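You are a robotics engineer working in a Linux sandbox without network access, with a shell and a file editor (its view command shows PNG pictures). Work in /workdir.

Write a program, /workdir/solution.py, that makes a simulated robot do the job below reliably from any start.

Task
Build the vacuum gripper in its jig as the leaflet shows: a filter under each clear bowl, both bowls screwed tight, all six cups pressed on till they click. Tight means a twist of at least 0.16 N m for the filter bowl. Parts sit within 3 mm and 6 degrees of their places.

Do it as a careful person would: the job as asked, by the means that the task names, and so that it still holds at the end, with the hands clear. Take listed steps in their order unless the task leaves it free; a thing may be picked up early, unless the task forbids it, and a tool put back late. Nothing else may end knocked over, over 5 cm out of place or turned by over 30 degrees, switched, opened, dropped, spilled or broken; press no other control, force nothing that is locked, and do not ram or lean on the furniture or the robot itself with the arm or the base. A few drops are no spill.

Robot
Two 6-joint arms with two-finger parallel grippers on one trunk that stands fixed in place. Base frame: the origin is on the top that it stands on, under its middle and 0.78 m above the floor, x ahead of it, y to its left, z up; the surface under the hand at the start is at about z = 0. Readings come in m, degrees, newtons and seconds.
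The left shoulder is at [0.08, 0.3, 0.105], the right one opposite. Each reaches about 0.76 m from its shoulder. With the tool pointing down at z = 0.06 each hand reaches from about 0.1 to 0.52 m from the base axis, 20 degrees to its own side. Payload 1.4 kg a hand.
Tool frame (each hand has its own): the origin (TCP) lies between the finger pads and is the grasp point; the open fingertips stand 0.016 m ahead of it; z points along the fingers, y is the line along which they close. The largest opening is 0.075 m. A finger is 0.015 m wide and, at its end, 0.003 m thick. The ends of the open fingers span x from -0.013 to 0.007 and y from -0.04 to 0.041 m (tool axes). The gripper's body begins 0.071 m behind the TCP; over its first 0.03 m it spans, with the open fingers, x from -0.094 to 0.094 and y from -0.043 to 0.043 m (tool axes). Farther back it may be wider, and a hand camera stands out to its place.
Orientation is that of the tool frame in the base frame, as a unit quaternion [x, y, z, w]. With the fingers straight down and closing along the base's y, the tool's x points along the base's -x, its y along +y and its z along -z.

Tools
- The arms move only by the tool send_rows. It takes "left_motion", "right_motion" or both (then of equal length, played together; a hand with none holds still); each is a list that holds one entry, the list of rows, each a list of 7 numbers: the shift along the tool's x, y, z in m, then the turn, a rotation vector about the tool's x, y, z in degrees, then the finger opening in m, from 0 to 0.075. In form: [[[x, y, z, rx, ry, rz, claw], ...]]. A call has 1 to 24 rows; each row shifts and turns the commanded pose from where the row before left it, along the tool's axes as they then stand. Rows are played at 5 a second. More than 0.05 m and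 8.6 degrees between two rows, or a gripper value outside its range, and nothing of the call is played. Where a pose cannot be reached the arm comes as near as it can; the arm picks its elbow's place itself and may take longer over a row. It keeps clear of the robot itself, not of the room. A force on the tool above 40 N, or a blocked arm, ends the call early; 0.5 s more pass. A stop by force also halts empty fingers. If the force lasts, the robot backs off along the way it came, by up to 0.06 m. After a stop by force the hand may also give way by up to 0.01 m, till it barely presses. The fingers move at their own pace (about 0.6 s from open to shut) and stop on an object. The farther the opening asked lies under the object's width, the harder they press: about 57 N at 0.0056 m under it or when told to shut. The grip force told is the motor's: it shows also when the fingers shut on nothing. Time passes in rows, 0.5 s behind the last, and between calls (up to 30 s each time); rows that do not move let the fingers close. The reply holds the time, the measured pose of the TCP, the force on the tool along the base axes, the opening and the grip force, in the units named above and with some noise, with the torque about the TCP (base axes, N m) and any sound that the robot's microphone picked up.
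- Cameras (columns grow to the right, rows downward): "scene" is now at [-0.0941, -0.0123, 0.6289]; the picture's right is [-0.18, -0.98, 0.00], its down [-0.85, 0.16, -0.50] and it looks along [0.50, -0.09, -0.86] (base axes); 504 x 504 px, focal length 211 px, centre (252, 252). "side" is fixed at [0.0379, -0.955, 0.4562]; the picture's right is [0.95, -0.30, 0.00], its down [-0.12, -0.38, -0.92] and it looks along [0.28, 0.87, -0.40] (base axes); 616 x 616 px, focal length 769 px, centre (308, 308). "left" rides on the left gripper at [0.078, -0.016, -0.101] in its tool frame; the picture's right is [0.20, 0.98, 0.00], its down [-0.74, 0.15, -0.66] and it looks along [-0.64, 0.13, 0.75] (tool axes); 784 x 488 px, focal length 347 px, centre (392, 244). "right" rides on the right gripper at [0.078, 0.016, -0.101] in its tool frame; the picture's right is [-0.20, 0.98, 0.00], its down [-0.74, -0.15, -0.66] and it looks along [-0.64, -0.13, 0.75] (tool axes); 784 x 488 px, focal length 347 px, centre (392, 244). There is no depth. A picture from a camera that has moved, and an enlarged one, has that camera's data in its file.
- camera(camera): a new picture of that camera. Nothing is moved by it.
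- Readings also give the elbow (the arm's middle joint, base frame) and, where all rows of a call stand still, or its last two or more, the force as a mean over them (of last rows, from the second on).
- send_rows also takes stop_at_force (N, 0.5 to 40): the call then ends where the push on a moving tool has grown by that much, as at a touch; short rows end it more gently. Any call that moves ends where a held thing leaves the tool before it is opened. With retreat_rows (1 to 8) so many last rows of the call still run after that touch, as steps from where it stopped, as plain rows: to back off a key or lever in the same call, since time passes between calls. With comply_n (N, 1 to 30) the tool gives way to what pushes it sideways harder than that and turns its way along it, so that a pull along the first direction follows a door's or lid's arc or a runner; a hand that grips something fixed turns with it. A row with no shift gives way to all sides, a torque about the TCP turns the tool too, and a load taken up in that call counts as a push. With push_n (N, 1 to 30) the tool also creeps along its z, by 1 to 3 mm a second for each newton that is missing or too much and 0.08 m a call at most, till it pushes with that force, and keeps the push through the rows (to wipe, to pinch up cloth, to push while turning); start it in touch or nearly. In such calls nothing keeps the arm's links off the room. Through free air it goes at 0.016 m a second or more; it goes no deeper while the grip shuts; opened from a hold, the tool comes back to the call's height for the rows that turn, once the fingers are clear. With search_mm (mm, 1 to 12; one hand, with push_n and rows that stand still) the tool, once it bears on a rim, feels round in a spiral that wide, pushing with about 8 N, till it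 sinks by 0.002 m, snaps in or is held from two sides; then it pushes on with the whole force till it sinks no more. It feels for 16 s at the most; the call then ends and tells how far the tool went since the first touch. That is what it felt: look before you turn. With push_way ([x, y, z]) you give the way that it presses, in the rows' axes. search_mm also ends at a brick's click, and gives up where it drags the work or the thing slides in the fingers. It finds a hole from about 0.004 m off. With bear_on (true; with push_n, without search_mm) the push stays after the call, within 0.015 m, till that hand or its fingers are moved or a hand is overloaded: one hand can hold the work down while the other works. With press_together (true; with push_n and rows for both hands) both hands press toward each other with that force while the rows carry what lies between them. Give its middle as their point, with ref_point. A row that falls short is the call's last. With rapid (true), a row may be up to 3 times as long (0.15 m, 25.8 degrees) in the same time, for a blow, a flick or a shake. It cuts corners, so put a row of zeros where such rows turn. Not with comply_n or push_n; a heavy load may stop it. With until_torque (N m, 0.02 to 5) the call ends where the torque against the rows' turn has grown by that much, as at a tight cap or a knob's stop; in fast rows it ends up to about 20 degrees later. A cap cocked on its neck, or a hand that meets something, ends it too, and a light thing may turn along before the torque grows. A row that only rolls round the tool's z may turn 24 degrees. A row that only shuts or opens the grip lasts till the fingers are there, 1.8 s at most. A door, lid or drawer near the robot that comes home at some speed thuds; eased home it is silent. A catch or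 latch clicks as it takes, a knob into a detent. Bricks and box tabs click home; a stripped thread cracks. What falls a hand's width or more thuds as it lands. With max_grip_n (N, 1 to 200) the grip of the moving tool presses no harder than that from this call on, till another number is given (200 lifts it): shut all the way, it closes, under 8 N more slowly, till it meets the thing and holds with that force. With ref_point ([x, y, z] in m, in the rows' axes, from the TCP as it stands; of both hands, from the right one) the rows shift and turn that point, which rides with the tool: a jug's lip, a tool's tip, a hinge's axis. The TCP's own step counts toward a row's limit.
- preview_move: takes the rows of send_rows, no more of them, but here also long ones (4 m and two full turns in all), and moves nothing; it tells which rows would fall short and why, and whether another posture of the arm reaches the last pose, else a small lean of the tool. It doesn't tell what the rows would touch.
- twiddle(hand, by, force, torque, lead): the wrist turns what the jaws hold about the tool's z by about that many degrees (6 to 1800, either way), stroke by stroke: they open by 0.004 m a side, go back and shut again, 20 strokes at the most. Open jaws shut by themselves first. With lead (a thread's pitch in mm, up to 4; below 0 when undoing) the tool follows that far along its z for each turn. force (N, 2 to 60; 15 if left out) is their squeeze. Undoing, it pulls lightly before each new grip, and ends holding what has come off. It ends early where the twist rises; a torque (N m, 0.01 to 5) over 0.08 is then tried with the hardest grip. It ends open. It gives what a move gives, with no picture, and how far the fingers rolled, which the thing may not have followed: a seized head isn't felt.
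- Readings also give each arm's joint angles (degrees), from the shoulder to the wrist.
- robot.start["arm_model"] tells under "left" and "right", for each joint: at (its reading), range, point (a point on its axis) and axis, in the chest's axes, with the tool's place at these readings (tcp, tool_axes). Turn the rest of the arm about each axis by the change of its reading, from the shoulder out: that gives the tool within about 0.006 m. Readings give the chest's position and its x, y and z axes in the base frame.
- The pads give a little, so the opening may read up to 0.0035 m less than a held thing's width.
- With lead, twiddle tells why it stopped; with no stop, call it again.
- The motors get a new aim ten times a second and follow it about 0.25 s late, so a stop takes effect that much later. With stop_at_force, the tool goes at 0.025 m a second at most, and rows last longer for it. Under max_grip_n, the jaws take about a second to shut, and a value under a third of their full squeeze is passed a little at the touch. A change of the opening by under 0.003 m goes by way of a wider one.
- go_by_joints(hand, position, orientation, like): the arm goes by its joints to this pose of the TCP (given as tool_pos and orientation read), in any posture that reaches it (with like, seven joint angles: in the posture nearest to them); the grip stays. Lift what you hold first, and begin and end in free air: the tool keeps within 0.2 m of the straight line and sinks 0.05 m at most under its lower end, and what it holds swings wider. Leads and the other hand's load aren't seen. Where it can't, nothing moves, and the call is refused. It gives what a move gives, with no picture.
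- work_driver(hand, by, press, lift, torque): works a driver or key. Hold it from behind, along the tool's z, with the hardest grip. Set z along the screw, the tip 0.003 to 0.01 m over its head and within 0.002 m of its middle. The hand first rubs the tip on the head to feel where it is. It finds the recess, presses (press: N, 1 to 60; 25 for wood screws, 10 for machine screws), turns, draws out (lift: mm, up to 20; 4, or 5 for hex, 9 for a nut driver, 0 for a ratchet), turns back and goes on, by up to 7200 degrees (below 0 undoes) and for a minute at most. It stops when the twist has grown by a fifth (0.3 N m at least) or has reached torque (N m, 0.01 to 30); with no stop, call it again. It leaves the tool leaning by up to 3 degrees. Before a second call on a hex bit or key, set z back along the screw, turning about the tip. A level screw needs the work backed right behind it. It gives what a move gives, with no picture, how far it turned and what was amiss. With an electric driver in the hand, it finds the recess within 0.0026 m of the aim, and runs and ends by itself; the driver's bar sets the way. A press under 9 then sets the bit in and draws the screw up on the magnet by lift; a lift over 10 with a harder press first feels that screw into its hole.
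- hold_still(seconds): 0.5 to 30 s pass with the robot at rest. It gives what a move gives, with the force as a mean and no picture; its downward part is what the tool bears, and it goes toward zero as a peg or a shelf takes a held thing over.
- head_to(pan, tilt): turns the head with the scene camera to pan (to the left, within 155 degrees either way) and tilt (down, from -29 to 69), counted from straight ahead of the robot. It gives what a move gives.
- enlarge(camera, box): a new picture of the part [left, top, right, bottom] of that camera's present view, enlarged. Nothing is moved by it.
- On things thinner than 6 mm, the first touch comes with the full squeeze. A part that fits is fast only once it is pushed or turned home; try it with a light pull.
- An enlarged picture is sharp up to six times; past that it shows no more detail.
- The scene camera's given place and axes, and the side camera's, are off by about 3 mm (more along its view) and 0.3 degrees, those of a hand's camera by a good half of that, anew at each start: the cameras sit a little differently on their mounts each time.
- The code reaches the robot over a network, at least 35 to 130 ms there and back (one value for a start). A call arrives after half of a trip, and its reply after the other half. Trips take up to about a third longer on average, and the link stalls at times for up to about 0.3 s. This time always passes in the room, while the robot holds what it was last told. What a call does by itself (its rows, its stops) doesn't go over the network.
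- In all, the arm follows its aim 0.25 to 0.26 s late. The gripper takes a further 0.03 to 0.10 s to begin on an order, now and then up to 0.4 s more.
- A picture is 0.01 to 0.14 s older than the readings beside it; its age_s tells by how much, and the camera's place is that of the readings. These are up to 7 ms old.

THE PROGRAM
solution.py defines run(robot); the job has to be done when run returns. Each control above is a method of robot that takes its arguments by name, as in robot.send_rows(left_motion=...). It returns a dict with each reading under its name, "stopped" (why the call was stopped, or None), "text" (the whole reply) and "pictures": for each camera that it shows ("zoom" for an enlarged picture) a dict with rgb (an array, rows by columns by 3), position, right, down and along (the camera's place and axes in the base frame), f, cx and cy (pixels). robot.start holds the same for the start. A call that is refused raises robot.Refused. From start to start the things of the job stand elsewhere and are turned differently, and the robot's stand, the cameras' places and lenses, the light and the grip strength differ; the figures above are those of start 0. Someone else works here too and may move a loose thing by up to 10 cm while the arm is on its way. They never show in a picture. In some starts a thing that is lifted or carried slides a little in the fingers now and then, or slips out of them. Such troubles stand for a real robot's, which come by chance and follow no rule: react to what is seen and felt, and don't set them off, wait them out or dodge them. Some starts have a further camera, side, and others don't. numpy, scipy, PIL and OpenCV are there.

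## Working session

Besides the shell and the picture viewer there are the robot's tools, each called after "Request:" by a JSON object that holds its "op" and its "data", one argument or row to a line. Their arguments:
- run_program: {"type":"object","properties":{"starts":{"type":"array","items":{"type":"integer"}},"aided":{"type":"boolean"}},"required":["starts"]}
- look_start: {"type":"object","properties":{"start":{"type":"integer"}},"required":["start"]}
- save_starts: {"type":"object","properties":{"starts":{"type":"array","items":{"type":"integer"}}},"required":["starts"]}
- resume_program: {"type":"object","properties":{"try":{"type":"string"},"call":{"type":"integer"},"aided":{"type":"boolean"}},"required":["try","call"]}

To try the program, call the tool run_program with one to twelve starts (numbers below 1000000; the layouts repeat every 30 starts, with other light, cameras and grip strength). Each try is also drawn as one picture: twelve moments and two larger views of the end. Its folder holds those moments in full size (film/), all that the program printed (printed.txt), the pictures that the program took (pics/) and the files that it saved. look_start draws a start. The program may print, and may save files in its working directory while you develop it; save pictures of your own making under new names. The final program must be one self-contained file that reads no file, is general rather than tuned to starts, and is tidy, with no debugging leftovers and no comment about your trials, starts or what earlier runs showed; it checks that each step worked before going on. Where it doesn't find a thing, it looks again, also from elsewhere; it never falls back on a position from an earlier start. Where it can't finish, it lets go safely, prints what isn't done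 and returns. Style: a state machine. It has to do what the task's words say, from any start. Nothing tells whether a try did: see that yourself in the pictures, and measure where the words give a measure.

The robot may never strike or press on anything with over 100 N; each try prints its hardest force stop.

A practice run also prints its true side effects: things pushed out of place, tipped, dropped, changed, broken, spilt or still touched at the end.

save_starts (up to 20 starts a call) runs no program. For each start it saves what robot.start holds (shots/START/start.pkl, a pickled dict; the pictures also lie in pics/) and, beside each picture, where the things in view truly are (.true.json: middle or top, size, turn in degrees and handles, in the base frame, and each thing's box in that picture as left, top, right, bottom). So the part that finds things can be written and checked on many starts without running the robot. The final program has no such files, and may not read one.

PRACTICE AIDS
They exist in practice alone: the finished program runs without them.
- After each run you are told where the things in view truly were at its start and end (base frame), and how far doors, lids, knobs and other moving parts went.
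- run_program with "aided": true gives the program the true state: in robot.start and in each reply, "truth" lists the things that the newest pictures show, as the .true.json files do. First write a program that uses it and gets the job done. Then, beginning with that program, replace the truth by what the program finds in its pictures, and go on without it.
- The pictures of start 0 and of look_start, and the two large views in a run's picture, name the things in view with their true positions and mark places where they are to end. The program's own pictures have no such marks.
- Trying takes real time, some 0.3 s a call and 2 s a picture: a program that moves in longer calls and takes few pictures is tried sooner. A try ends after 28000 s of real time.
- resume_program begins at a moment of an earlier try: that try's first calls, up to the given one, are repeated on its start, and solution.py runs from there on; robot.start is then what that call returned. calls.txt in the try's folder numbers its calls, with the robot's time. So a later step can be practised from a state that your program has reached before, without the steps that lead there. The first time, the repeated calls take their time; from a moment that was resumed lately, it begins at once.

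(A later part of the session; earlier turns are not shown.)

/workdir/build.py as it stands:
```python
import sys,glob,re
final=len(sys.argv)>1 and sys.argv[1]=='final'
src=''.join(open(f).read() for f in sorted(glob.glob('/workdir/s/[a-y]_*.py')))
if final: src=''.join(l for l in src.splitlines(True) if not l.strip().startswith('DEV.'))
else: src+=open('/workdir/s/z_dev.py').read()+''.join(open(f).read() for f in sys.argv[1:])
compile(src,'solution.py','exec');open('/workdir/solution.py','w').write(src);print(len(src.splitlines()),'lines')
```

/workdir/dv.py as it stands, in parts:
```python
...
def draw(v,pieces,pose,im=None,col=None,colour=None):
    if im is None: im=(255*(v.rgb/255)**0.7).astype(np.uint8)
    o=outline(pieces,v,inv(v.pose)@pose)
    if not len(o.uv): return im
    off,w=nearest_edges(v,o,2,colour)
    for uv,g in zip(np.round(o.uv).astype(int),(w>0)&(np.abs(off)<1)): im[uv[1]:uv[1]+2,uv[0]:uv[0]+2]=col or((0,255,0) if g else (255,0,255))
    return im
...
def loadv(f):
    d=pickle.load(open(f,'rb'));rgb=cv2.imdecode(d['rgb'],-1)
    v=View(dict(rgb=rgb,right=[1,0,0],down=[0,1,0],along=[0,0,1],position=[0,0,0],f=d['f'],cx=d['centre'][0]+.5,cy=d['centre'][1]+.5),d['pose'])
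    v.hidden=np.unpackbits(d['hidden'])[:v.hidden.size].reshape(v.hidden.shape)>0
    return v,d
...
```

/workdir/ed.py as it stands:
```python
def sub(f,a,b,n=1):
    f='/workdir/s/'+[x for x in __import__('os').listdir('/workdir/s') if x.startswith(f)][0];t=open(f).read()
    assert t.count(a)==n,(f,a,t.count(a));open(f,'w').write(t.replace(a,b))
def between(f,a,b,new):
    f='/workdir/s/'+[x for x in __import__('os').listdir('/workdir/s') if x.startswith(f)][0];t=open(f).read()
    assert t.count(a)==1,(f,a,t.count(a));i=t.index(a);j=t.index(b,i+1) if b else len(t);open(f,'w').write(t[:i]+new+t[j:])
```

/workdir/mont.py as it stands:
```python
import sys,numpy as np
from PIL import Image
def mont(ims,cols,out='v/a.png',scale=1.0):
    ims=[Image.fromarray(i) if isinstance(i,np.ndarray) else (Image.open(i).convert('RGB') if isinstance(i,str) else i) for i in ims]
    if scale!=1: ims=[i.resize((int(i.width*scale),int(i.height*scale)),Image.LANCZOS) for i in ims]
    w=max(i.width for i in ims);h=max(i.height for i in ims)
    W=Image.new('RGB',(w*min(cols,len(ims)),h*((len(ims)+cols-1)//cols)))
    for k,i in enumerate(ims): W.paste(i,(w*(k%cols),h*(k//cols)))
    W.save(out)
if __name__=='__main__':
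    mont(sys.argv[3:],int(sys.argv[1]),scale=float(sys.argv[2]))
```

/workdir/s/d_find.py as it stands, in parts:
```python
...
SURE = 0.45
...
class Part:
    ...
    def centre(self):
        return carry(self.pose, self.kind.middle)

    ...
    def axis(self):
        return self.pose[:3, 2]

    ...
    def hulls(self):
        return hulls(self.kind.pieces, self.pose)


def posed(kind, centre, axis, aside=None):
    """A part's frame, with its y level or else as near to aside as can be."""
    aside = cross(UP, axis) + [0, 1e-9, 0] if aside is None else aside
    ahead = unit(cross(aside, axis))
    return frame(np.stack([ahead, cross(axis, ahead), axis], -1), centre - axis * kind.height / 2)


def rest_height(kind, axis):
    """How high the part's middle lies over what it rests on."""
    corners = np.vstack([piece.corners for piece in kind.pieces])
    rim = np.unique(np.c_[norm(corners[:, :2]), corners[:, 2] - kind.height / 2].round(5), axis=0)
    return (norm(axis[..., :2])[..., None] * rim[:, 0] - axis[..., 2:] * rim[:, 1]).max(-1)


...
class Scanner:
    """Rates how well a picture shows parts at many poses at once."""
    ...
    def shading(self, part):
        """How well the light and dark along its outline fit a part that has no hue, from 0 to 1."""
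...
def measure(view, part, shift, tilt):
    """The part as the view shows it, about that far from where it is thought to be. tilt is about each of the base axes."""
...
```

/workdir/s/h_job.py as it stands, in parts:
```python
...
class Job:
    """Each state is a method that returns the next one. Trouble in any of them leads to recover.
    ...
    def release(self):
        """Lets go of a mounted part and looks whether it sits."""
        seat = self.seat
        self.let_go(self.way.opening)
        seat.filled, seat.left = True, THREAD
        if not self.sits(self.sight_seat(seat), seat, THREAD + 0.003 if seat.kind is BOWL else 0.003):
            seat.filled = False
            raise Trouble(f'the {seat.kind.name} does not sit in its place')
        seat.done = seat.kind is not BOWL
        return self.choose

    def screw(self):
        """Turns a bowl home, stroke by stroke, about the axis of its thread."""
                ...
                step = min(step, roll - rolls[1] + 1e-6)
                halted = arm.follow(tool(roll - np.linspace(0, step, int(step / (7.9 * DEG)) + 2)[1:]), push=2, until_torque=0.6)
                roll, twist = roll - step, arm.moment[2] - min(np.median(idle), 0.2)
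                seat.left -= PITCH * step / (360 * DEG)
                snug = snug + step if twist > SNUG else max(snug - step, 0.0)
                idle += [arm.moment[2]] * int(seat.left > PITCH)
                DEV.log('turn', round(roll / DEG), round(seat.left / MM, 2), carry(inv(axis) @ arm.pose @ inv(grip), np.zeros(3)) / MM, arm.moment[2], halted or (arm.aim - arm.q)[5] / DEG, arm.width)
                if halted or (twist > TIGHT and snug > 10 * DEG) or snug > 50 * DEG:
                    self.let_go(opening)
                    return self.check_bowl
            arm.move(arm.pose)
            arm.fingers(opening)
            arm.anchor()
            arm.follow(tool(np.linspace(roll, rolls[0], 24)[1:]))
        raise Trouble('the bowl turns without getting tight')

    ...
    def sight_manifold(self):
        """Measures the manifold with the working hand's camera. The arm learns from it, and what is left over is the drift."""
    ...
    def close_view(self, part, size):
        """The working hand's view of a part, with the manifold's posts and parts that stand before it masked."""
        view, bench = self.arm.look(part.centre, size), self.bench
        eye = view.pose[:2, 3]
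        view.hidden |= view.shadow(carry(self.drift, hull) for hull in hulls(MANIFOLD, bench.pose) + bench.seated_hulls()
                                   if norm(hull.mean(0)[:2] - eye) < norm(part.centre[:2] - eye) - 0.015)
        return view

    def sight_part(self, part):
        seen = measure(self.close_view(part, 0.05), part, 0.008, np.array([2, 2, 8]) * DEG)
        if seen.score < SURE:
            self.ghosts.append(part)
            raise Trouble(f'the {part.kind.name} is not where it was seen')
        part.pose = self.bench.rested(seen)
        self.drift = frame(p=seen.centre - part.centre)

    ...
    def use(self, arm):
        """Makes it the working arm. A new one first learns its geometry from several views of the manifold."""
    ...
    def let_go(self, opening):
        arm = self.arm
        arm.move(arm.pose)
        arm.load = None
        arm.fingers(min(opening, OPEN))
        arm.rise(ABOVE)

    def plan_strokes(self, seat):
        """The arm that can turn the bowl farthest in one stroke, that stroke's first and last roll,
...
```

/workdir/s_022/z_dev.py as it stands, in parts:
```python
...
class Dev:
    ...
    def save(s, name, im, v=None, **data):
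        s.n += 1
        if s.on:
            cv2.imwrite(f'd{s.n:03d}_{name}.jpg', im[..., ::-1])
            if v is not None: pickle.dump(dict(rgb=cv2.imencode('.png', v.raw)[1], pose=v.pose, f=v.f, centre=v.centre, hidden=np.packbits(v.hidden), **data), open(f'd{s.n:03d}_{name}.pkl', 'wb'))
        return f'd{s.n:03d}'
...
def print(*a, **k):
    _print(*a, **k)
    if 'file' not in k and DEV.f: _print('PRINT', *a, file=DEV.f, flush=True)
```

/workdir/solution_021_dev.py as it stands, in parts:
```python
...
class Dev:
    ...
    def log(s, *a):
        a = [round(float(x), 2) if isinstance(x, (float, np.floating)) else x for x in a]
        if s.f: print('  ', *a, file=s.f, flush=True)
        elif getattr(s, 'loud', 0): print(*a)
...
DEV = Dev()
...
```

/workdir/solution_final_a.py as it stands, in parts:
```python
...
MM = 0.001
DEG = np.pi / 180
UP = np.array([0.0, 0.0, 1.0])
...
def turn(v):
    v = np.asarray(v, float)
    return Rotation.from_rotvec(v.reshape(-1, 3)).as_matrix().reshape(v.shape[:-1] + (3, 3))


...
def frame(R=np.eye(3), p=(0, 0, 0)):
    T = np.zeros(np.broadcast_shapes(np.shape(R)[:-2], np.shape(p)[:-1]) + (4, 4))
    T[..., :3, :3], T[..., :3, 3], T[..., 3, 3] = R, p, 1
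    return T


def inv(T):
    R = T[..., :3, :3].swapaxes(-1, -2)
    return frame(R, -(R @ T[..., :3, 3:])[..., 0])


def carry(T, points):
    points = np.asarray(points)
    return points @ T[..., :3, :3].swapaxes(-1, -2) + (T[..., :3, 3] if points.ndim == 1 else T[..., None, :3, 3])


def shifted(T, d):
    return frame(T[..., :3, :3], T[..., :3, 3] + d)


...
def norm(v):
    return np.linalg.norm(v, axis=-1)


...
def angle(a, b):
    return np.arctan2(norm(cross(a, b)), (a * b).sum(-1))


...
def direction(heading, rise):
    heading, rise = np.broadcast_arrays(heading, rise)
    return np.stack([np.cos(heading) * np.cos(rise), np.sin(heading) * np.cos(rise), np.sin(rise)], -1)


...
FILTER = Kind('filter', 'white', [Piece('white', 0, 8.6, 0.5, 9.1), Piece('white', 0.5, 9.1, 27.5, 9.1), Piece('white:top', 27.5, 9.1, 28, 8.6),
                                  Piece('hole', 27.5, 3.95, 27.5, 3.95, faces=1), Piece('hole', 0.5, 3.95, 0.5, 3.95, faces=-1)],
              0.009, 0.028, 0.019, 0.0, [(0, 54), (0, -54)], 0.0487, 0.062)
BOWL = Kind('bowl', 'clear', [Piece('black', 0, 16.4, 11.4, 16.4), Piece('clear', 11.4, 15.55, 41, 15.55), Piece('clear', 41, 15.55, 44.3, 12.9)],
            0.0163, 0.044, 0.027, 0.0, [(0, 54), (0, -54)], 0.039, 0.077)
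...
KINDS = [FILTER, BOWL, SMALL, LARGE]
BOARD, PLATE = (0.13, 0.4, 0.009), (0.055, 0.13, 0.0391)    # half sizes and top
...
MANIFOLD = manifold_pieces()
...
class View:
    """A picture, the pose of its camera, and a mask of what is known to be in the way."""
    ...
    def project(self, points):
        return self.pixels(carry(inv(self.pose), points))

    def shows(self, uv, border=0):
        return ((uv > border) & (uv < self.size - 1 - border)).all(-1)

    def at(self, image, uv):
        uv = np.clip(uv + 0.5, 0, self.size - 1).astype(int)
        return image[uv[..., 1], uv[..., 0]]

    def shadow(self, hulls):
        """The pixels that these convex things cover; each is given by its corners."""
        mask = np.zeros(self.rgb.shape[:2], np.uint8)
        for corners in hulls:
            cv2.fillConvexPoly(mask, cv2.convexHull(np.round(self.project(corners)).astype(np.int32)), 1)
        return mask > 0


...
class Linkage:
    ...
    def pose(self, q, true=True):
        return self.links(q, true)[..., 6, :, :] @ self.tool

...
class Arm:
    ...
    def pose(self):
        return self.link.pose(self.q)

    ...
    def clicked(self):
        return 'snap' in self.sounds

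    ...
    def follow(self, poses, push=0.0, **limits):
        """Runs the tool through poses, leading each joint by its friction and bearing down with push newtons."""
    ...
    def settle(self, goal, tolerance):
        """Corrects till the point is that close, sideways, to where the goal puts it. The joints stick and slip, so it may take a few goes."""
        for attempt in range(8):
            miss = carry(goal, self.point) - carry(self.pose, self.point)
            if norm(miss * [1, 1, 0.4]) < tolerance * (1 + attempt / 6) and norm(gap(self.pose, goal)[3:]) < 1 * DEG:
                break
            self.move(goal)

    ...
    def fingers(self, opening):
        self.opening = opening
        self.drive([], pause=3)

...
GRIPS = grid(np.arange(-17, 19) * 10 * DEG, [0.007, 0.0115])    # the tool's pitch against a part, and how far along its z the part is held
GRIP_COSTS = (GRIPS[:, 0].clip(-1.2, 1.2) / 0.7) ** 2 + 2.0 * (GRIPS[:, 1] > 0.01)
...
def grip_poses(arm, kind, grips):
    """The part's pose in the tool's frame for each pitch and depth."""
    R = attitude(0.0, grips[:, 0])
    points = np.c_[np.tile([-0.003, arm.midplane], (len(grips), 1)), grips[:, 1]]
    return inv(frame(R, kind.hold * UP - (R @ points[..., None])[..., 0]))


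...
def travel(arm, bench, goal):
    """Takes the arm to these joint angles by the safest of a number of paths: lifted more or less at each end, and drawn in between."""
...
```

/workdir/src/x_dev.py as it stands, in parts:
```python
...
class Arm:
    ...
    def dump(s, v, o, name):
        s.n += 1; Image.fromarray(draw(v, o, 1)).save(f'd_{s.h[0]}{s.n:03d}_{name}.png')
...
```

View /workdir/v/b.png

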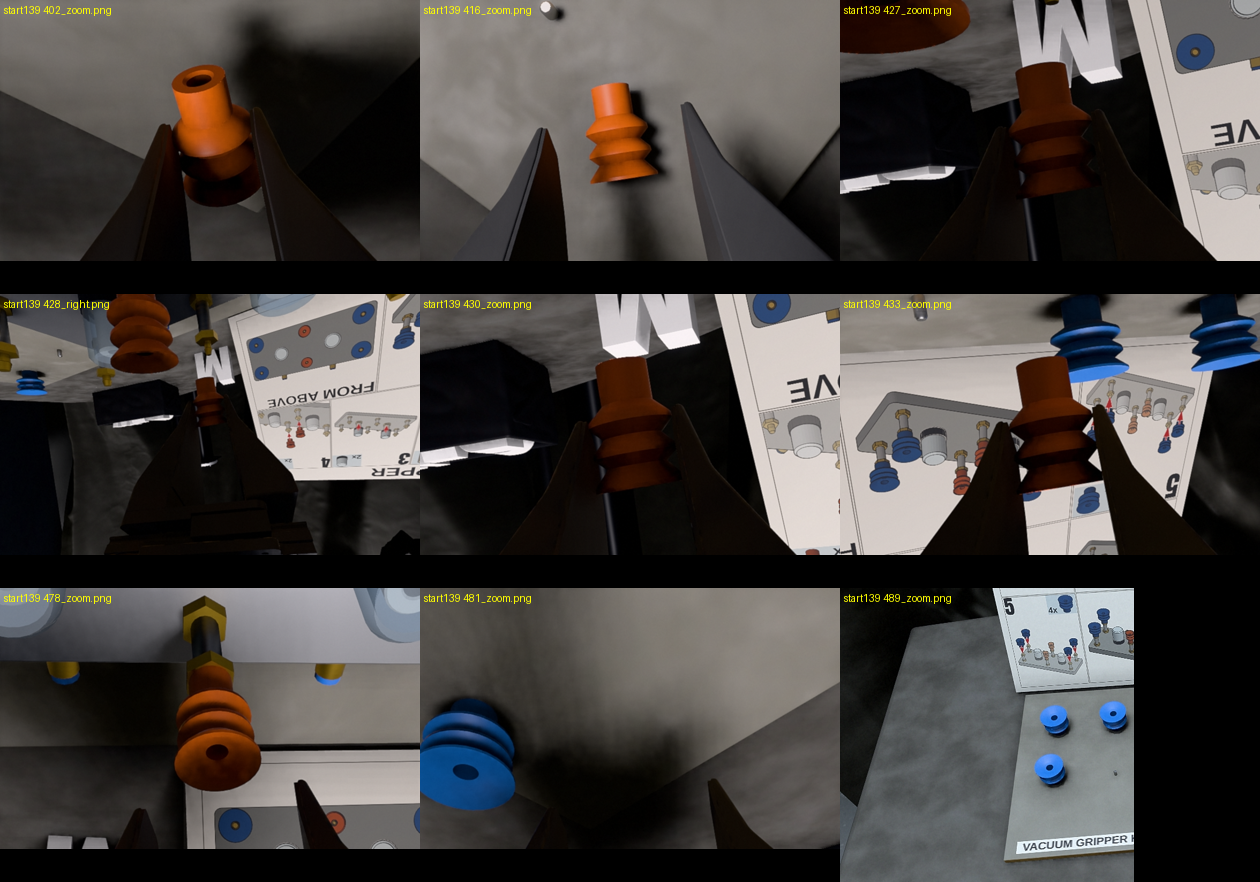

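```bash
cd /workdir && cat dv.py; python build.py >/dev/null; cp solution.py sol_dev.py; cp solution_final_a.py solution.py; nproc; ls runs | tr '\n' ' ' | tail -c 700
```

```text
import pickle,time,json,glob,os,sys
for f in sorted(glob.glob('/workdir/s/[a-z]_*.py')): exec(compile(open(f).read(),f,'exec'))
from mont import mont
from PIL import Image
np.set_printoptions(precision=2,suppress=True,linewidth=200)
def dec(p): return {**p,'rgb':cv2.imdecode(p['rgb'],-1)}
def draw(v,pieces,pose,im=None,col=None,colour=None):
    if im is None: im=(255*(v.rgb/255)**0.7).astype(np.uint8)
    o=outline(pieces,v,inv(v.pose)@pose)
    if not len(o.uv): return im
    off,w=nearest_edges(v,o,2,colour)
    for uv,g in zip(np.round(o.uv).astype(int),(w>0)&(np.abs(off)<1)): im[uv[1]:uv[1]+2,uv[0]:uv[0]+2]=col or((0,255,0) if g else (255,0,255))
    return im
def truth(s):
    T={}
    for f in glob.glob(f'/workdir/shots/{s%30}/pics/*.true.json'):
        for t in json.load(open(f))['things']: T[(t['name'],tuple(t['centre']))]=t
    return list(T.values())
def man_at(s):
    c=[t for t in truth(s) if t['name']=='gripper leaflet'][0]['centre']
    return np.array([0.265 if c[0]<0.52 else 0.315,round((c[1]-0.205+0.02)/0.05)*0.05-0.02,0])
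NAME={'large bellows cup':LARGE,'small bellows cup':SMALL,'filter bowl':BOWL,'filter':FILTER}

def loadv(f):
    d=pickle.load(open(f,'rb'));rgb=cv2.imdecode(d['rgb'],-1)
    v=View(dict(rgb=rgb,right=[1,0,0],down=[0,1,0],along=[0,0,1],position=[0,0,0],f=d['f'],cx=d['centre'][0]+.5,cy=d['centre'][1]+.5),d['pose'])
    v.hidden=np.unpackbits(d['hidden'])[:v.hidden.size].reshape(v.hidden.shape)>0
    return v,d
class Fake:
    Refused=KeyError
    def __init__(s,n): s.start=pickle.load(open(f'/workdir/shots/{n%30}/start.pkl','rb'))
2
62 018_start63 018_start64 018_start65 018_start66 018_start67 018_start68 018_start69 018_start70 019_start101 019_start105 019_start106 019_start107 019_start108 019_start109 019_start110 019_start111 019_start112 019_start113 019_start115 019_start98 020_start71 020_start72 020_start73 020_start74 020_start75 020_start76 020_start77 020_start78 020_start79 020_start80 020_start81 020_start82 021_start128 021_start130 021_start83 021_start84 021_start85 021_start86 021_start87 021_start88 021_start89 021_start90 021_start92 021_start96 022_start121 022_start123 022_start124 022_start125 022_start127 022_start129 022_start131 022_start135 022_start139 022_start141 022_start144 022_start147 
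```

```bash
cd /workdir && cat > ghost_test.py <<'E'
exec(open('/workdir/dv.py').read())
import re
def feats(v,p):
    out=[]
    DEV.measured=lambda v,part,found,hits:out.append(hits.mean())
    m=measure(v,p,0.008,np.array([2,2,8])*DEG)
    sh=Scanner(v).shading(m)
    axes=np.array([UP,-UP,direction(np.arctan2(m.axis[1],m.axis[0]),m.kind.lean)]);ax=axes[(axes@m.axis).argmax()]
    err=np.array([0,BOARD[2],PLATE[2]])+rest_height(m.kind,ax)-m.centre[2]
    uv=v.project(np.vstack(m.hulls));vis=(v.shows(uv)&~v.at(v.hidden,uv)).mean()
    return m,[m.score,out[0],sh,np.abs(err).min()/MM,angle(ax,m.axis)/DEG,vis,norm(m.centre-p.centre)/MM]
def pos(f):
    v,d=loadv(f);k=KINDS[d['kind']];return f,d['kind'],feats(v,Part(k,d['prior']))[1]
def neg(a):
    f,i=a;v,d=loadv(f);rng=np.random.default_rng(i);k=KINDS[i%2]
    for _ in range(300):
        c=carry(d['found'],np.r_[rng.uniform(-.1,.1),rng.uniform(-.18,.18),0]);rel=np.abs(carry(inv(d['found']),c)[:2])
        if (rel<np.array(PLATE[:2])+0.018).all(): continue
        c[2]=BOARD[2]+k.height/2;uv=v.project(c)
        if v.shows(uv,70) and not v.at(v.hidden,uv) and norm(c-v.pose[:3,3])<0.2: break
    else: return None
    half=np.array([176,110]);lo=np.clip(uv-half,0,v.size-2*half).astype(int)
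    rgb=cv2.resize(v.raw[lo[1]:lo[1]+220,lo[0]:lo[0]+352],(784,490),interpolation=cv2.INTER_CUBIC);s=784/352
    cc=(v.centre+.5-lo)*s
    w=View(dict(rgb=rgb,right=[1,0,0],down=[0,1,0],along=[0,0,1],position=[0,0,0],f=v.f*s,cx=cc[0],cy=cc[1]),v.pose)
    w.hidden=cv2.resize(v.hidden[lo[1]:lo[1]+220,lo[0]:lo[0]+352].astype(np.uint8),(784,490))>0
    eye=w.pose[:2,3]
    w.hidden|=w.shadow(h for h in hulls(MANIFOLD,d['found']) if norm(h.mean(0)[:2]-eye)<norm(c[:2]-eye)-0.015)
    m,F=feats(w,Part(k,posed(k,c,UP)))
    if F[0]>0.4: cv2.imwrite(f'/workdir/v/neg_{i}.png',DEV.draw(w,k.pieces,m.pose)[...,::-1])
    return i,i%2,F
if __name__=='__main__':
    P_,N_=[],[]
    for lg in sorted(glob.glob('runs/02[01]*/log.txt')+glob.glob('runs/019*/log.txt')):
        for l in open(lg):
            if l.startswith('=='): st=l.split()[1]
            m=re.match(r'\s+measure (d\d+) ',l)
            if m and st=='fetch': P_+=glob.glob(lg[:-7]+m[1]+'_m_*.pkl')
        N_+=sorted(glob.glob(lg[:-7]+'d*_sight.pkl'))[:12]
    from multiprocessing import Pool
    cv2.setNumThreads(1)
    with Pool(2) as P:
        A=P.map(pos,P_);B=[b for b in P.map(neg,[(f,i) for i,f in enumerate(N_)]) if b]
    pickle.dump((A,B),open('ghost.pkl','wb'))
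    print('score hits shading dz tilt vis moved')
    for k in range(4):
        F=np.array([a[2] for a in A if a[1]==k and a[2][0]>0.4]);print(KINDS[k].name,len(F));print(np.percentile(F,[0,2,10,50,98,100],axis=0))
    for a in A:
        if a[2][0]<0.6 or a[2][1]<0.6: print(a[0][5:],np.array(a[2]))
    print('neg',len(B))
    for b in sorted(B,key=lambda b:-b[2][0])[:25]: print(b[0],b[1],np.array(b[2]))
E
rm -f v/neg_*; OMP_NUM_THREADS=1 OPENBLAS_NUM_THREADS=1 timeout 560 python ghost_test.py
```

```text
score hits shading dz tilt vis moved
filter 50
[[ 0.45  0.56  0.    0.03  0.13  1.    0.82]
 [ 0.66  0.78  0.68  0.03  0.16  1.    0.93]
 [ 0.74  0.89  0.94  0.2   0.23  1.    1.08]
 [ 0.84  0.96  1.    1.17  0.49  1.    2.59]
 [ 0.91  1.    1.    4.21  1.72  1.   14.7 ]
 [ 0.92  1.    1.    4.21  7.73  1.   30.37]]
bowl 50
[[ 0.43  0.6   0.    0.12  0.28  1.    0.34]
 [ 0.5   0.79  0.66  0.16  0.3   1.    0.52]
 [ 0.75  0.82  1.    0.27  0.47  1.    1.39]
 [ 0.82  0.87  1.    1.04  0.82  1.    2.65]
 [ 0.9   0.94  1.    4.94  2.62  1.   13.18]
 [ 0.9   0.95  1.   12.52  6.85  1.   16.15]]
small cup 51
[[0.69 0.72 1.   0.07 0.11 1.   0.93]
 [0.71 0.75 1.   0.12 0.25 1.   0.95]
 [0.73 0.8  1.   0.2  0.41 1.   1.41]
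 [0.79 0.89 1.   1.95 0.9  1.   3.38]
 [0.9  0.95 1.   4.09 2.05 1.   6.41]
 [0.9  0.96 1.   7.31 2.28 1.   8.84]]
large cup 96
[[ 0.69  0.63  1.    0.01  0.19  1.    0.4 ]
 [ 0.72  0.74  1.    0.05  0.21  1.    1.34]
 [ 0.76  0.78  1.    0.34  0.46  1.    1.89]
 [ 0.81  0.85  1.    1.58  0.81  1.    3.16]
 [ 0.9   0.93  1.    4.21  1.85  1.   13.36]
 [ 0.93  0.95  1.    4.94  2.08  1.   13.89]]
020_start71/d047_m_la.pkl [0.   0.56 1.   1.18 0.61 1.   1.56]
020_start73/d031_m_bo.pkl [ 0.43  0.6   0.   12.52  6.85  1.   16.15]
020_start79/d019_m_fi.pkl [ 0.21  0.59  0.   11.78  5.11  1.   14.95]
021_start84/d015_m_fi.pkl [ 0.28  0.64  0.    4.22  4.16  1.   13.86]
021_start84/d030_m_fi.pkl [ 0.45  0.56  0.    4.21  1.6   1.   30.37]
021_start84/d045_m_fi.pkl [ 0.38  0.71  0.41  8.76  3.23  1.   10.11]
021_start86/d051_m_la.pkl [ 0.04  0.46  1.   10.28  2.99  0.76 38.79]
021_start88/d047_m_la.pkl [0.   0.28 1.   0.93 1.59 1.   2.72]
021_start89/d039_m_sm.pkl [ 0.3   0.6   1.   13.92  4.88  1.   23.48]
021_start90/d031_m_bo.pkl [0.5  0.79 0.67 1.86 1.2  1.   2.4 ]
neg 35
25 1 [ 0.7   0.69  0.72  0.51  0.49  0.96 25.25]
150 0 [ 0.5   0.55  0.   12.1   4.74  1.   17.41]
12 0 [ 0.41  0.51  0.   11.45  4.55  1.   15.5 ]
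63 1 [ 0.38  0.55  0.04  3.11  7.1   1.   26.09]
61 1 [ 0.37  0.47  0.    7.2   3.82  1.   26.38]
5 1 [0.34 0.51 0.   2.15 2.38 1.   6.83]
72 0 [ 0.32  0.54  0.   13.46  4.46  1.   34.78]
189 1 [ 0.3   0.43  0.   12.03 14.5   0.96 20.9 ]
110 0 [ 0.29  0.41  0.   10.8   2.68  1.   19.66]
15 1 [ 0.29  0.54  0.   13.16  5.32  1.   28.41]
243 1 [ 0.26  0.52  0.35  9.92  5.49  1.   21.26]
141 1 [ 0.26  0.49  0.35 14.84  3.3   0.75 33.12]
267 1 [ 0.25  0.44  0.    1.38  4.51  1.   10.53]
185 1 [ 0.25  0.47  0.19  2.47  4.93  1.   18.5 ]
99 1 [ 0.25  0.52  0.    0.56  0.82  1.   12.43]
157 1 [ 0.25  0.49  0.08  7.6   5.55  1.   16.65]
233 1 [ 0.24  0.38  0.    3.34  4.12  1.   13.34]
195 1 [0.24 0.44 1.   3.94 3.   1.   8.05]
9 1 [ 0.24  0.41  0.   11.65  6.18  1.   22.22]
149 1 [ 0.23  0.57  0.    3.87  1.96  1.   15.98]
158 0 [ 0.23  0.48  0.   14.39  5.26  1.   32.37]
3 1 [ 0.22  0.48  0.    8.95  9.08  1.   11.88]
188 0 [ 0.22  0.62  0.    0.3  17.03  0.17  6.87]
231 1 [ 0.21  0.53  0.47  1.46  4.71  1.   13.63]
31 1 [ 0.2   0.49  0.13  0.71  3.78  1.   22.87]
```

```bash
cd /workdir && python - <<'E'
from PIL import Image,ImageDraw
F=['v/neg_25.png','v/neg_150.png','runs/021_start90/d031_m_bo.jpg','runs/021_start84/d030_m_fi.jpg','runs/021_start84/d045_m_fi.jpg','runs/020_start73/d031_m_bo.jpg']
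S=Image.new('RGB',(1290,540))
for i,f in enumerate(F):
    im=Image.open(f).convert('RGB');im.thumbnail((430,270));ImageDraw.Draw(im).text((4,4),f,fill=(255,255,0));S.paste(im,(i%3*430,i//3*270))
S.save('v/a.png')
E
cat runs/021_start84/printed.txt
```

```text
fetch: the filter is not where it was seen
fetch: the filter is not where it was seen
fetch: the filter is not where it was seen
The gripper is built.
```

View /workdir/v/a.png

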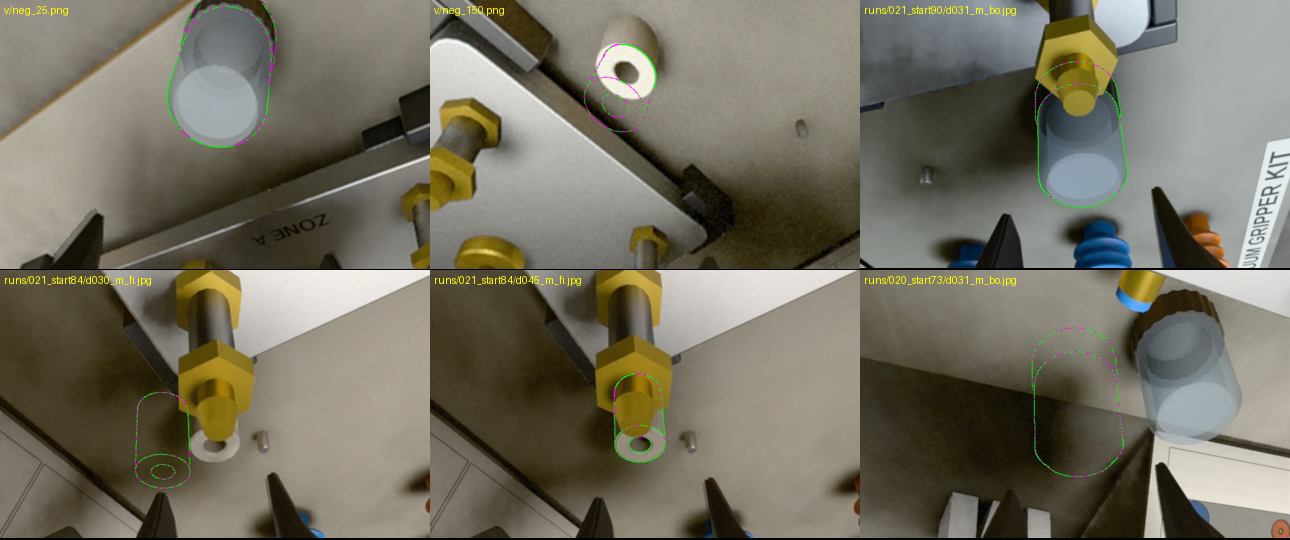

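```bash
cd /workdir && python - <<'E'
from ed import *
sub('h','''        seen = measure(self.close_view(part, 0.05), part, 0.008, np.array([2, 2, 8]) * DEG)
        if seen.score < SURE:
''','''        view = self.close_view(part, 0.05)
        seen = measure(view, part, 0.008, np.array([2, 2, 8]) * DEG)
        if seen.score < SURE or Scanner(view).shading(seen) < 0.3:
''')
sub('h','''        seat.done = seat.kind is not BOWL
        return self.choose
''','''        seat.done = seat.kind is not BOWL
        print(f'A {seat.kind.name} is on' + (' and has clicked.' if self.arm.clicked else '.'))
        return self.choose
''')
sub('h','''                    self.let_go(opening)
                    return self.check_bowl
''','''                    print(f'The bowl stops at a twist of {twist:.2f} N m.')
                    self.let_go(opening)
                    return self.check_bowl
''')
E
cat > ghost144.py <<'E'
exec(open('/workdir/dv.py').read())
rng=np.random.default_rng(1)
for n in ('111','115','141'):
    j=json.load(open(f'runs/022_start144/pics/{n}_zoom.json'))
    if n=='111': print(j)
    j=j.get('camera',j) if isinstance(j.get('camera'),dict) else j
    pic=dict(j,rgb=np.asarray(Image.open(f'runs/022_start144/pics/{n}_zoom.png').convert('RGB')))
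    v=View(pic);R=[]
    for t in range(30):
        uv=v.size/2+rng.normal(size=2)*25;ray=v.pose[:3,:3]@np.r_[(uv-v.centre)/v.f,1]
        c=v.pose[:3,3]+ray*(0.023-v.pose[2,3])/ray[2]
        if n=='141':
            ray=v.pose[:3,:3]@np.r_[(np.array([398,218])+rng.normal(size=2)*12-v.centre)/v.f,1];c=v.pose[:3,3]+ray*(0.023-v.pose[2,3])/ray[2]
        m=measure(v,Part(FILTER,posed(FILTER,c,UP)),0.008,np.array([2,2,8])*DEG);R.append((m.score,Scanner(v).shading(m)))
    R=np.array(R);print(n,'accepted before',(R[:,0]>=SURE).sum(),'now',((R[:,0]>=SURE)&(R[:,1]>=0.3)).sum(),'of',len(R),'top',R[np.argsort(-R[:,0])[:4]].tolist().__repr__()[:0],R[np.argsort(-R[:,0])[:4]].ravel())
E
OMP_NUM_THREADS=1 python ghost144.py
cat > x_undo.py <<'E'


def _check_and_undo(self):
    _check(self)
    seat = self.seat
    arm, rolls, above, opening = self.plan_strokes(seat)
    self.use(arm); arm.opening = opening
    travel(arm, self.bench, above); self.sight_manifold()
    axis, grip = self.drift @ seat.pose, inv(grip_poses(arm, BOWL, GRIPS[GRIP_COSTS.argmin(), None])[0])
    tool = lambda roll: axis @ frame(turn(np.multiply.outer(roll, UP))) @ grip
    arm.settle(shifted(tool(rolls[0]), 0.03 * UP), 0.002); arm.settle(tool(rolls[0]), 0.001)
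    roll = max(rolls[1], rolls[0] - 90 * DEG)
    arm.follow(tool(np.linspace(rolls[0], roll, 16)[1:]))
    free = []
    for i in range(4):
        roll += 2 * DEG; arm.follow(tool(np.array([roll]))); free.append(float(arm.moment[2]))
    arm.fingers(0.0)
    out, q0 = [], arm.q[5]
    for i in range(34):
        roll += 2 * DEG; arm.follow(tool(np.array([roll]))); out.append(f'{abs(arm.q[5] - q0) / DEG:.0f}:{arm.moment[2]:.2f}')
    print('undo: open hand', free, '| deg:Nm', ' '.join(out))
    self.let_go(opening)
    return None if all(s.done for s in self.bench.seats if s.kind is BOWL) else self.choose
_check, Job.check_bowl = Job.check_bowl, _check_and_undo
E
python build.py x_undo.py
```

```text
{'position': [0.3941, 0.2058, 0.1274], 'right': [0.9936, -0.1023, -0.0476], 'down': [0.0089, -0.3497, 0.9369], 'along': [-0.1125, -0.9313, -0.3465], 'f': 761.3, 'cx': 364.5, 'cy': 498.7, 'age_s': 0.041}
111 accepted before 14 now 0 of 30 top  [0.53 0.   0.51 0.   0.5  0.   0.49 0.  ]
115 accepted before 2 now 0 of 30 top  [0.49 0.   0.48 0.   0.44 0.   0.41 0.  ]
141 accepted before 30 now 30 of 30 top  [0.83 1.   0.83 1.   0.83 1.   0.83 1.  ]
1633 lines
```

Request:
{"op": "run_program", "data": {
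  "starts": [121,125,129,131],
  "aided": true
}}

```text
start 121: the program ran to its end; ended at 656 s after 432 calls; force stops 0; side effects: none; picture: runs/023_start121/film.png
truly, at the start (base frame, m): filter middle [0.274, 0.055, 0.023], turned -77.0 degrees; filter middle [0.287, -0.338, 0.023], turned -86.0 degrees; filter bowl middle [0.152, -0.176, 0.031], turned -14.0 degrees; filter bowl middle [0.382, -0.244, 0.031], turned -90.0 degrees; large bellows cup middle [0.325, 0.225, 0.026], turned -90.0 degrees; small bellows cup middle [0.198, 0.224, 0.026], turned -153.0 degrees; large bellows cup middle [0.325, 0.145, 0.026], turned -90.0 degrees; large bellows cup middle [0.204, 0.148, 0.026], turned 171.0 degrees; small bellows cup middle [0.361, -0.502, 0.026], turned -19.0 degrees; large bellows cup middle [0.368, -0.325, 0.026], turned -17.0 degrees; letter m middle [0.511, -0.188, 0.03], turned -98.0 degrees; letter r middle [0.591, -0.404, 0.072], turned -101.0 degrees; gripper leaflet middle [0.5, 0.085, 0.133], turned -90.0 degrees; gripper manifold middle [0.274, -0.12, 0.046], turned -90.0 degrees; gripper kit board middle [0.265, -0.12, 0.016], turned -90.0 degrees; letter a middle [0.59, -0.464, 0.072], turned -11.0 degrees
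truly, at the end (base frame, m): filter middle [0.265, -0.067, 0.063], turned -120.0 degrees; filter middle [0.265, -0.174, 0.063], turned -41.0 degrees; filter bowl middle [0.265, -0.174, 0.062], turned 66.0 degrees; filter bowl middle [0.265, -0.066, 0.062], turned -23.0 degrees; large bellows cup middle [0.325, 0.225, 0.026], turned -90.0 degrees; small bellows cup middle [0.198, 0.224, 0.026], turned -153.0 degrees; large bellows cup middle [0.325, 0.145, 0.026], turned -90.0 degrees; large bellows cup middle [0.204, 0.148, 0.026], turned 171.0 degrees; small bellows cup middle [0.361, -0.502, 0.026], turned -19.0 degrees; large bellows cup middle [0.368, -0.325, 0.026], turned -17.0 degrees; gripper manifold middle [0.274, -0.12, 0.046], turned -90.0 degrees; gripper kit board middle [0.265, -0.12, 0.016], turned -90.0 degrees; gripper leaflet middle [0.5, 0.085, 0.133], turned -90.0 degrees; letter m middle [0.511, -0.188, 0.03], turned -98.0 degrees
A filter is on.
A filter is on.
A bowl is on.
The bowl stops at a twist of 0.45 N m.
undo: open hand [0.0, 0.0, -0.03, 0.04] | deg:Nm 0:-0.16 2:-0.29 4:-0.28 5:-0.30 7:-0.28 9:-0.27 11:-0.24 13:-0.24 14:-0.22 16:-0.18 19:-0.18 20:-0.14 22:-0.14 24:-0.09 26:-0.06 27:-0.03 30:-0.08 30:-0.03 33:-0.10 35:-0.08 36:-0.01 38:-0.01 40:-0.02 42:-0.03 44:0.02 45:-0.10 47:-0.07 49:-0.08 51:-0.08 53:-0.01 54:-0.03 56:-0.02 58:-0.06 60:-0.06
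A bowl is on.
The bowl stops at a twist of 0.41 N m.
undo: open hand [0.01, -0.02, 0.0, -0.02] | deg:Nm 0:-0.25 2:-0.34 4:-0.30 6:-0.28 7:-0.31 9:-0.26 11:-0.28 14:-0.20 16:-0.18 17:-0.20 19:-0.16 21:-0.14 23:-0.16 25:-0.08 26:-0.07 29:-0.06 30:-0.06 32:-0.06 34:-0.03 36:-0.09 37:-0.10 39:-0.05 41:-0.03 42:-0.06 45:-0.09 47:-0.04 48:-0.03 51:-0.09 52:-0.07 54:-0.04 56:-0.09 58:-0.08 60:-0.04 62:-0.12

start 125: the program ran to its end; ended at 619 s after 410 calls; force stops 0; side effects: none; picture: runs/023_start125/film.png
truly, at the start (base frame, m): filter middle [0.434, -0.149, 0.023], turned 10.0 degrees; filter middle [0.419, -0.187, 0.023], turned -138.0 degrees; filter bowl middle [0.208, 0.026, 0.031], turned -72.0 degrees; filter bowl middle [0.519, -0.369, 0.022], turned -24.0 degrees; large bellows cup middle [0.375, 0.225, 0.026], turned -90.0 degrees; small bellows cup middle [0.33, 0.151, 0.026], turned -175.0 degrees; large bellows cup middle [0.375, 0.145, 0.026], turned -90.0 degrees; large bellows cup middle [0.277, 0.189, 0.026], turned -151.0 degrees; small bellows cup middle [0.476, -0.206, 0.017], turned -15.0 degrees; large bellows cup middle [0.543, -0.268, 0.017], turned -172.0 degrees; gripper manifold middle [0.324, -0.12, 0.046], turned -90.0 degrees; letter m middle [0.561, -0.188, 0.03], turned -98.0 degrees; gripper kit board middle [0.315, -0.12, 0.016], turned -90.0 degrees; gripper leaflet middle [0.55, 0.085, 0.133], turned -90.0 degrees; letter r middle [0.641, -0.404, 0.072], turned -101.0 degrees; letter a middle [0.64, -0.464, 0.072], turned -11.0 degrees
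truly, at the end (base frame, m): filter middle [0.313, -0.066, 0.063], turned 54.0 degrees; filter middle [0.314, -0.173, 0.063], turned -108.0 degrees; filter bowl middle [0.314, -0.066, 0.062], turned -76.0 degrees; filter bowl middle [0.314, -0.174, 0.062], turned 90.0 degrees; large bellows cup middle [0.375, 0.225, 0.026], turned -90.0 degrees; small bellows cup middle [0.33, 0.151, 0.026], turned -175.0 degrees; large bellows cup middle [0.375, 0.145, 0.026], turned -90.0 degrees; large bellows cup middle [0.277, 0.189, 0.026], turned -151.0 degrees; small bellows cup middle [0.476, -0.206, 0.017], turned -15.0 degrees; large bellows cup middle [0.543, -0.268, 0.017], turned -172.0 degrees; gripper manifold middle [0.323, -0.12, 0.046], turned -90.0 degrees; gripper kit board middle [0.315, -0.12, 0.016], turned -90.0 degrees; gripper leaflet middle [0.55, 0.085, 0.133], turned -90.0 degrees; letter m middle [0.561, -0.188, 0.03], turned -98.0 degrees
A filter is on.
A filter is on.
A bowl is on.
The bowl stops at a twist of 0.34 N m.
undo: open hand [-0.04, -0.03, -0.03, -0.01] | deg:Nm 0:-0.28 2:-0.31 4:-0.31 6:-0.32 8:-0.30 10:-0.29 11:-0.26 13:-0.19 15:-0.13 17:-0.23 19:-0.15 21:-0.12 23:-0.08 25:-0.05 26:-0.04 29:-0.08 30:-0.07 32:-0.04 34:-0.04 36:-0.05 38:-0.08 40:-0.07 42:-0.06 43:-0.05 45:-0.09 47:-0.09 49:-0.04 51:-0.08 52:-0.04 55:-0.04 56:-0.06 58:-0.07 60:-0.08 62:-0.06
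A bowl is on.
The bowl stops at a twist of 0.40 N m.
undo: open hand [-0.02, -0.02, -0.02, -0.04] | deg:Nm 1:-0.30 2:-0.32 4:-0.35 6:-0.32 8:-0.28 10:-0.31 12:-0.23 14:-0.18 16:-0.19 18:-0.13 20:-0.13 22:-0.08 24:-0.07 25:-0.05 28:-0.03 29:-0.04 31:-0.05 33:-0.07 35:-0.03 36:-0.04 38:-0.10 40:-0.06 42:-0.05 44:-0.05 45:-0.08 48:-0.08 50:-0.05 52:-0.05 54:-0.06 55:-0.07 57:-0.07 60:-0.06 61:-0.06 63:-0.04

start 129: the program ran to its end; ended at 658 s after 452 calls; force stops 0; side effects: none; picture: runs/023_start129/film.png
truly, at the start (base frame, m): filter middle [0.311, 0.091, 0.023], turned 110.0 degrees; filter middle [0.246, -0.439, 0.023], turned -116.0 degrees; filter bowl middle [0.208, 0.059, 0.031], turned -139.0 degrees; filter bowl middle [0.247, -0.387, 0.031], turned 33.0 degrees; large bellows cup middle [0.375, 0.275, 0.026], turned -90.0 degrees; small bellows cup middle [0.257, 0.203, 0.026], turned 7.0 degrees; large bellows cup middle [0.375, 0.195, 0.026], turned -90.0 degrees; large bellows cup middle [0.309, 0.25, 0.026], turned 164.0 degrees; small bellows cup middle [0.3, -0.401, 0.026], turned 88.0 degrees; large bellows cup middle [0.346, -0.37, 0.026], turned 81.0 degrees; gripper leaflet middle [0.55, 0.135, 0.133], turned -90.0 degrees; letter m middle [0.561, -0.138, 0.03], turned -98.0 degrees; letter r middle [0.641, -0.354, 0.072], turned -101.0 degrees; gripper manifold middle [0.324, -0.07, 0.046], turned -90.0 degrees; gripper kit board middle [0.315, -0.07, 0.016], turned -90.0 degrees; capital letter s middle [0.692, -0.368, 0.072], turned -105.0 degrees
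truly, at the end (base frame, m): filter middle [0.315, -0.016, 0.063], turned 50.0 degrees; filter middle [0.315, -0.124, 0.063], turned -10.0 degrees; filter bowl middle [0.315, -0.016, 0.062], turned -134.0 degrees; filter bowl middle [0.315, -0.124, 0.062], turned 173.0 degrees; large bellows cup middle [0.375, 0.275, 0.026], turned -90.0 degrees; small bellows cup middle [0.257, 0.203, 0.026], turned 7.0 degrees; large bellows cup middle [0.375, 0.195, 0.026], turned -90.0 degrees; large bellows cup middle [0.309, 0.25, 0.026], turned 164.0 degrees; small bellows cup middle [0.3, -0.401, 0.026], turned 88.0 degrees; large bellows cup middle [0.346, -0.37, 0.026], turned 81.0 degrees; gripper manifold middle [0.324, -0.07, 0.046], turned -90.0 degrees; gripper kit board middle [0.315, -0.07, 0.016], turned -90.0 degrees; gripper leaflet middle [0.55, 0.135, 0.133], turned -90.0 degrees; letter m middle [0.561, -0.138, 0.03], turned -98.0 degrees
A filter is on.
A filter is on.
A bowl is on.
The bowl stops at a twist of 0.38 N m.
undo: open hand [-0.01, -0.05, -0.04, -0.03] | deg:Nm 0:-0.20 2:-0.27 4:-0.31 6:-0.30 7:-0.30 10:-0.28 12:-0.22 13:-0.23 15:-0.20 17:-0.16 19:-0.18 21:-0.10 23:-0.07 25:-0.06 27:-0.06 29:-0.03 30:-0.03 32:-0.04 34:-0.06 36:-0.07 37:-0.08 39:-0.04 42:-0.06 43:-0.07 45:0.03 47:-0.03 49:-0.12 51:-0.05 53:-0.05 55:-0.07 56:-0.04 59:-0.02 61:-0.01 63:-0.07
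A bowl is on.
The bowl stops at a twist of 0.35 N m.
undo: open hand [-0.01, -0.01, -0.02, 0.0] | deg:Nm 0:-0.24 2:-0.28 4:-0.32 6:-0.33 8:-0.21 10:-0.23 12:-0.23 13:-0.19 16:-0.22 17:-0.17 19:-0.16 21:-0.11 23:-0.07 25:-0.15 27:-0.07 29:-0.07 31:-0.05 33:-0.06 34:-0.07 36:-0.02 38:-0.06 40:-0.03 42:-0.03 44:-0.06 45:-0.04 47:-0.06 49:-0.03 51:-0.07 53:-0.09 54:-0.03 57:-0.05 58:-0.06 61:-0.06 62:-0.02

start 131: the program ran to its end; ended at 652 s after 427 calls; force stops 0; side effects: none; picture: runs/023_start131/film.png
truly, at the start (base frame, m): filter middle [0.375, -0.213, 0.023], turned 118.0 degrees; filter middle [0.366, -0.412, 0.023], turned -51.0 degrees; filter bowl middle [0.238, 0.046, 0.031], turned -49.0 degrees; filter bowl middle [0.384, -0.356, 0.031], turned 146.0 degrees; large bellows cup middle [0.325, 0.175, 0.026], turned -90.0 degrees; small bellows cup middle [0.256, 0.158, 0.026], turned 104.0 degrees; large bellows cup middle [0.325, 0.095, 0.026], turned -90.0 degrees; large bellows cup middle [0.191, 0.127, 0.026], turned 80.0 degrees; small bellows cup middle [0.191, -0.383, 0.026], turned -132.0 degrees; large bellows cup middle [0.369, -0.256, 0.026], turned 1.0 degrees; letter m middle [0.511, -0.238, 0.03], turned -98.0 degrees; gripper manifold middle [0.274, -0.17, 0.046], turned -90.0 degrees; gripper kit board middle [0.265, -0.17, 0.016], turned -90.0 degrees; letter r middle [0.591, -0.454, 0.072], turned -101.0 degrees; gripper leaflet middle [0.5, 0.035, 0.133], turned -90.0 degrees; letter a middle [0.59, -0.514, 0.072], turned -11.0 degrees
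truly, at the end (base frame, m): filter middle [0.265, -0.224, 0.063], turned 102.0 degrees; filter middle [0.264, -0.116, 0.063], turned 10.0 degrees; filter bowl middle [0.265, -0.116, 0.062], turned -27.0 degrees; filter bowl middle [0.265, -0.224, 0.062], turned -131.0 degrees; large bellows cup middle [0.325, 0.175, 0.026], turned -90.0 degrees; small bellows cup middle [0.256, 0.158, 0.026], turned 104.0 degrees; large bellows cup middle [0.325, 0.095, 0.026], turned -90.0 degrees; large bellows cup middle [0.191, 0.127, 0.026], turned 80.0 degrees; small bellows cup middle [0.191, -0.383, 0.026], turned -132.0 degrees; large bellows cup middle [0.369, -0.256, 0.026], turned 1.0 degrees; gripper manifold middle [0.274, -0.17, 0.046], turned -90.0 degrees; gripper kit board middle [0.265, -0.17, 0.016], turned -90.0 degrees; letter m middle [0.511, -0.238, 0.03], turned -98.0 degrees; gripper leaflet middle [0.5, 0.035, 0.133], turned -90.0 degrees; letter r middle [0.591, -0.454, 0.072], turned -101.0 degrees; letter a middle [0.59, -0.514, 0.072], turned -11.0 degrees
A filter is on.
A filter is on.
A bowl is on.
The bowl stops at a twist of 0.38 N m.
undo: open hand [-0.01, -0.02, -0.02, -0.01] | deg:Nm 0:-0.21 2:-0.31 4:-0.31 5:-0.31 7:-0.28 9:-0.26 11:-0.30 13:-0.23 15:-0.18 17:-0.20 19:-0.10 21:-0.15 22:-0.11 24:-0.06 26:-0.07 28:-0.04 30:-0.04 31:-0.06 33:-0.04 35:-0.07 36:-0.06 39:-0.06 40:-0.05 42:-0.05 44:-0.06 46:-0.06 47:-0.04 49:-0.03 52:-0.08 53:-0.07 55:-0.05 57:-0.08 59:-0.08 61:-0.05
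A bowl is on.
The bowl stops at a twist of 0.68 N m.
undo: open hand [-0.08, -0.03, -0.03, -0.04] | deg:Nm 0:-0.31 2:-0.32 4:-0.33 5:-0.32 7:-0.29 9:-0.31 11:-0.26 13:-0.25 15:-0.14 17:-0.16 18:-0.15 20:-0.15 22:-0.14 24:-0.09 26:-0.05 27:-0.07 29:-0.09 31:0.01 32:-0.06 35:-0.10 36:-0.04 38:-0.09 40:-0.10 42:-0.05 44:-0.10 46:-0.04 47:-0.03 49:-0.06 51:-0.05 53:-0.05 54:-0.06 56:-0.05 58:-0.08 59:-0.02
```

```bash
cd /workdir && python build.py final && python lint.py; grep -c -E "DEV|undo" solution.py; diff solution_final_a.py solution.py; md5sum solution.py; cp solution.py solution_final_b.py; rm -rf s_024; cp -r s s_024
```

```text
1534 lines
io: []
longest 146
0
1247a1248
>         print(f'A {seat.kind.name} is on' + (' and has clicked.' if self.arm.clicked else '.'))
1283a1285
>                     print(f'The bowl stops at a twist of {twist:.2f} N m.')
1394,1395c1396,1398
<         seen = measure(self.close_view(part, 0.05), part, 0.008, np.array([2, 2, 8]) * DEG)
<         if seen.score < SURE:
---
>         view = self.close_view(part, 0.05)
>         seen = measure(view, part, 0.008, np.array([2, 2, 8]) * DEG)
>         if seen.score < SURE or Scanner(view).shading(seen) < 0.3:
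d0168a47e424a4b29414545ac8dcac31  solution.py
```

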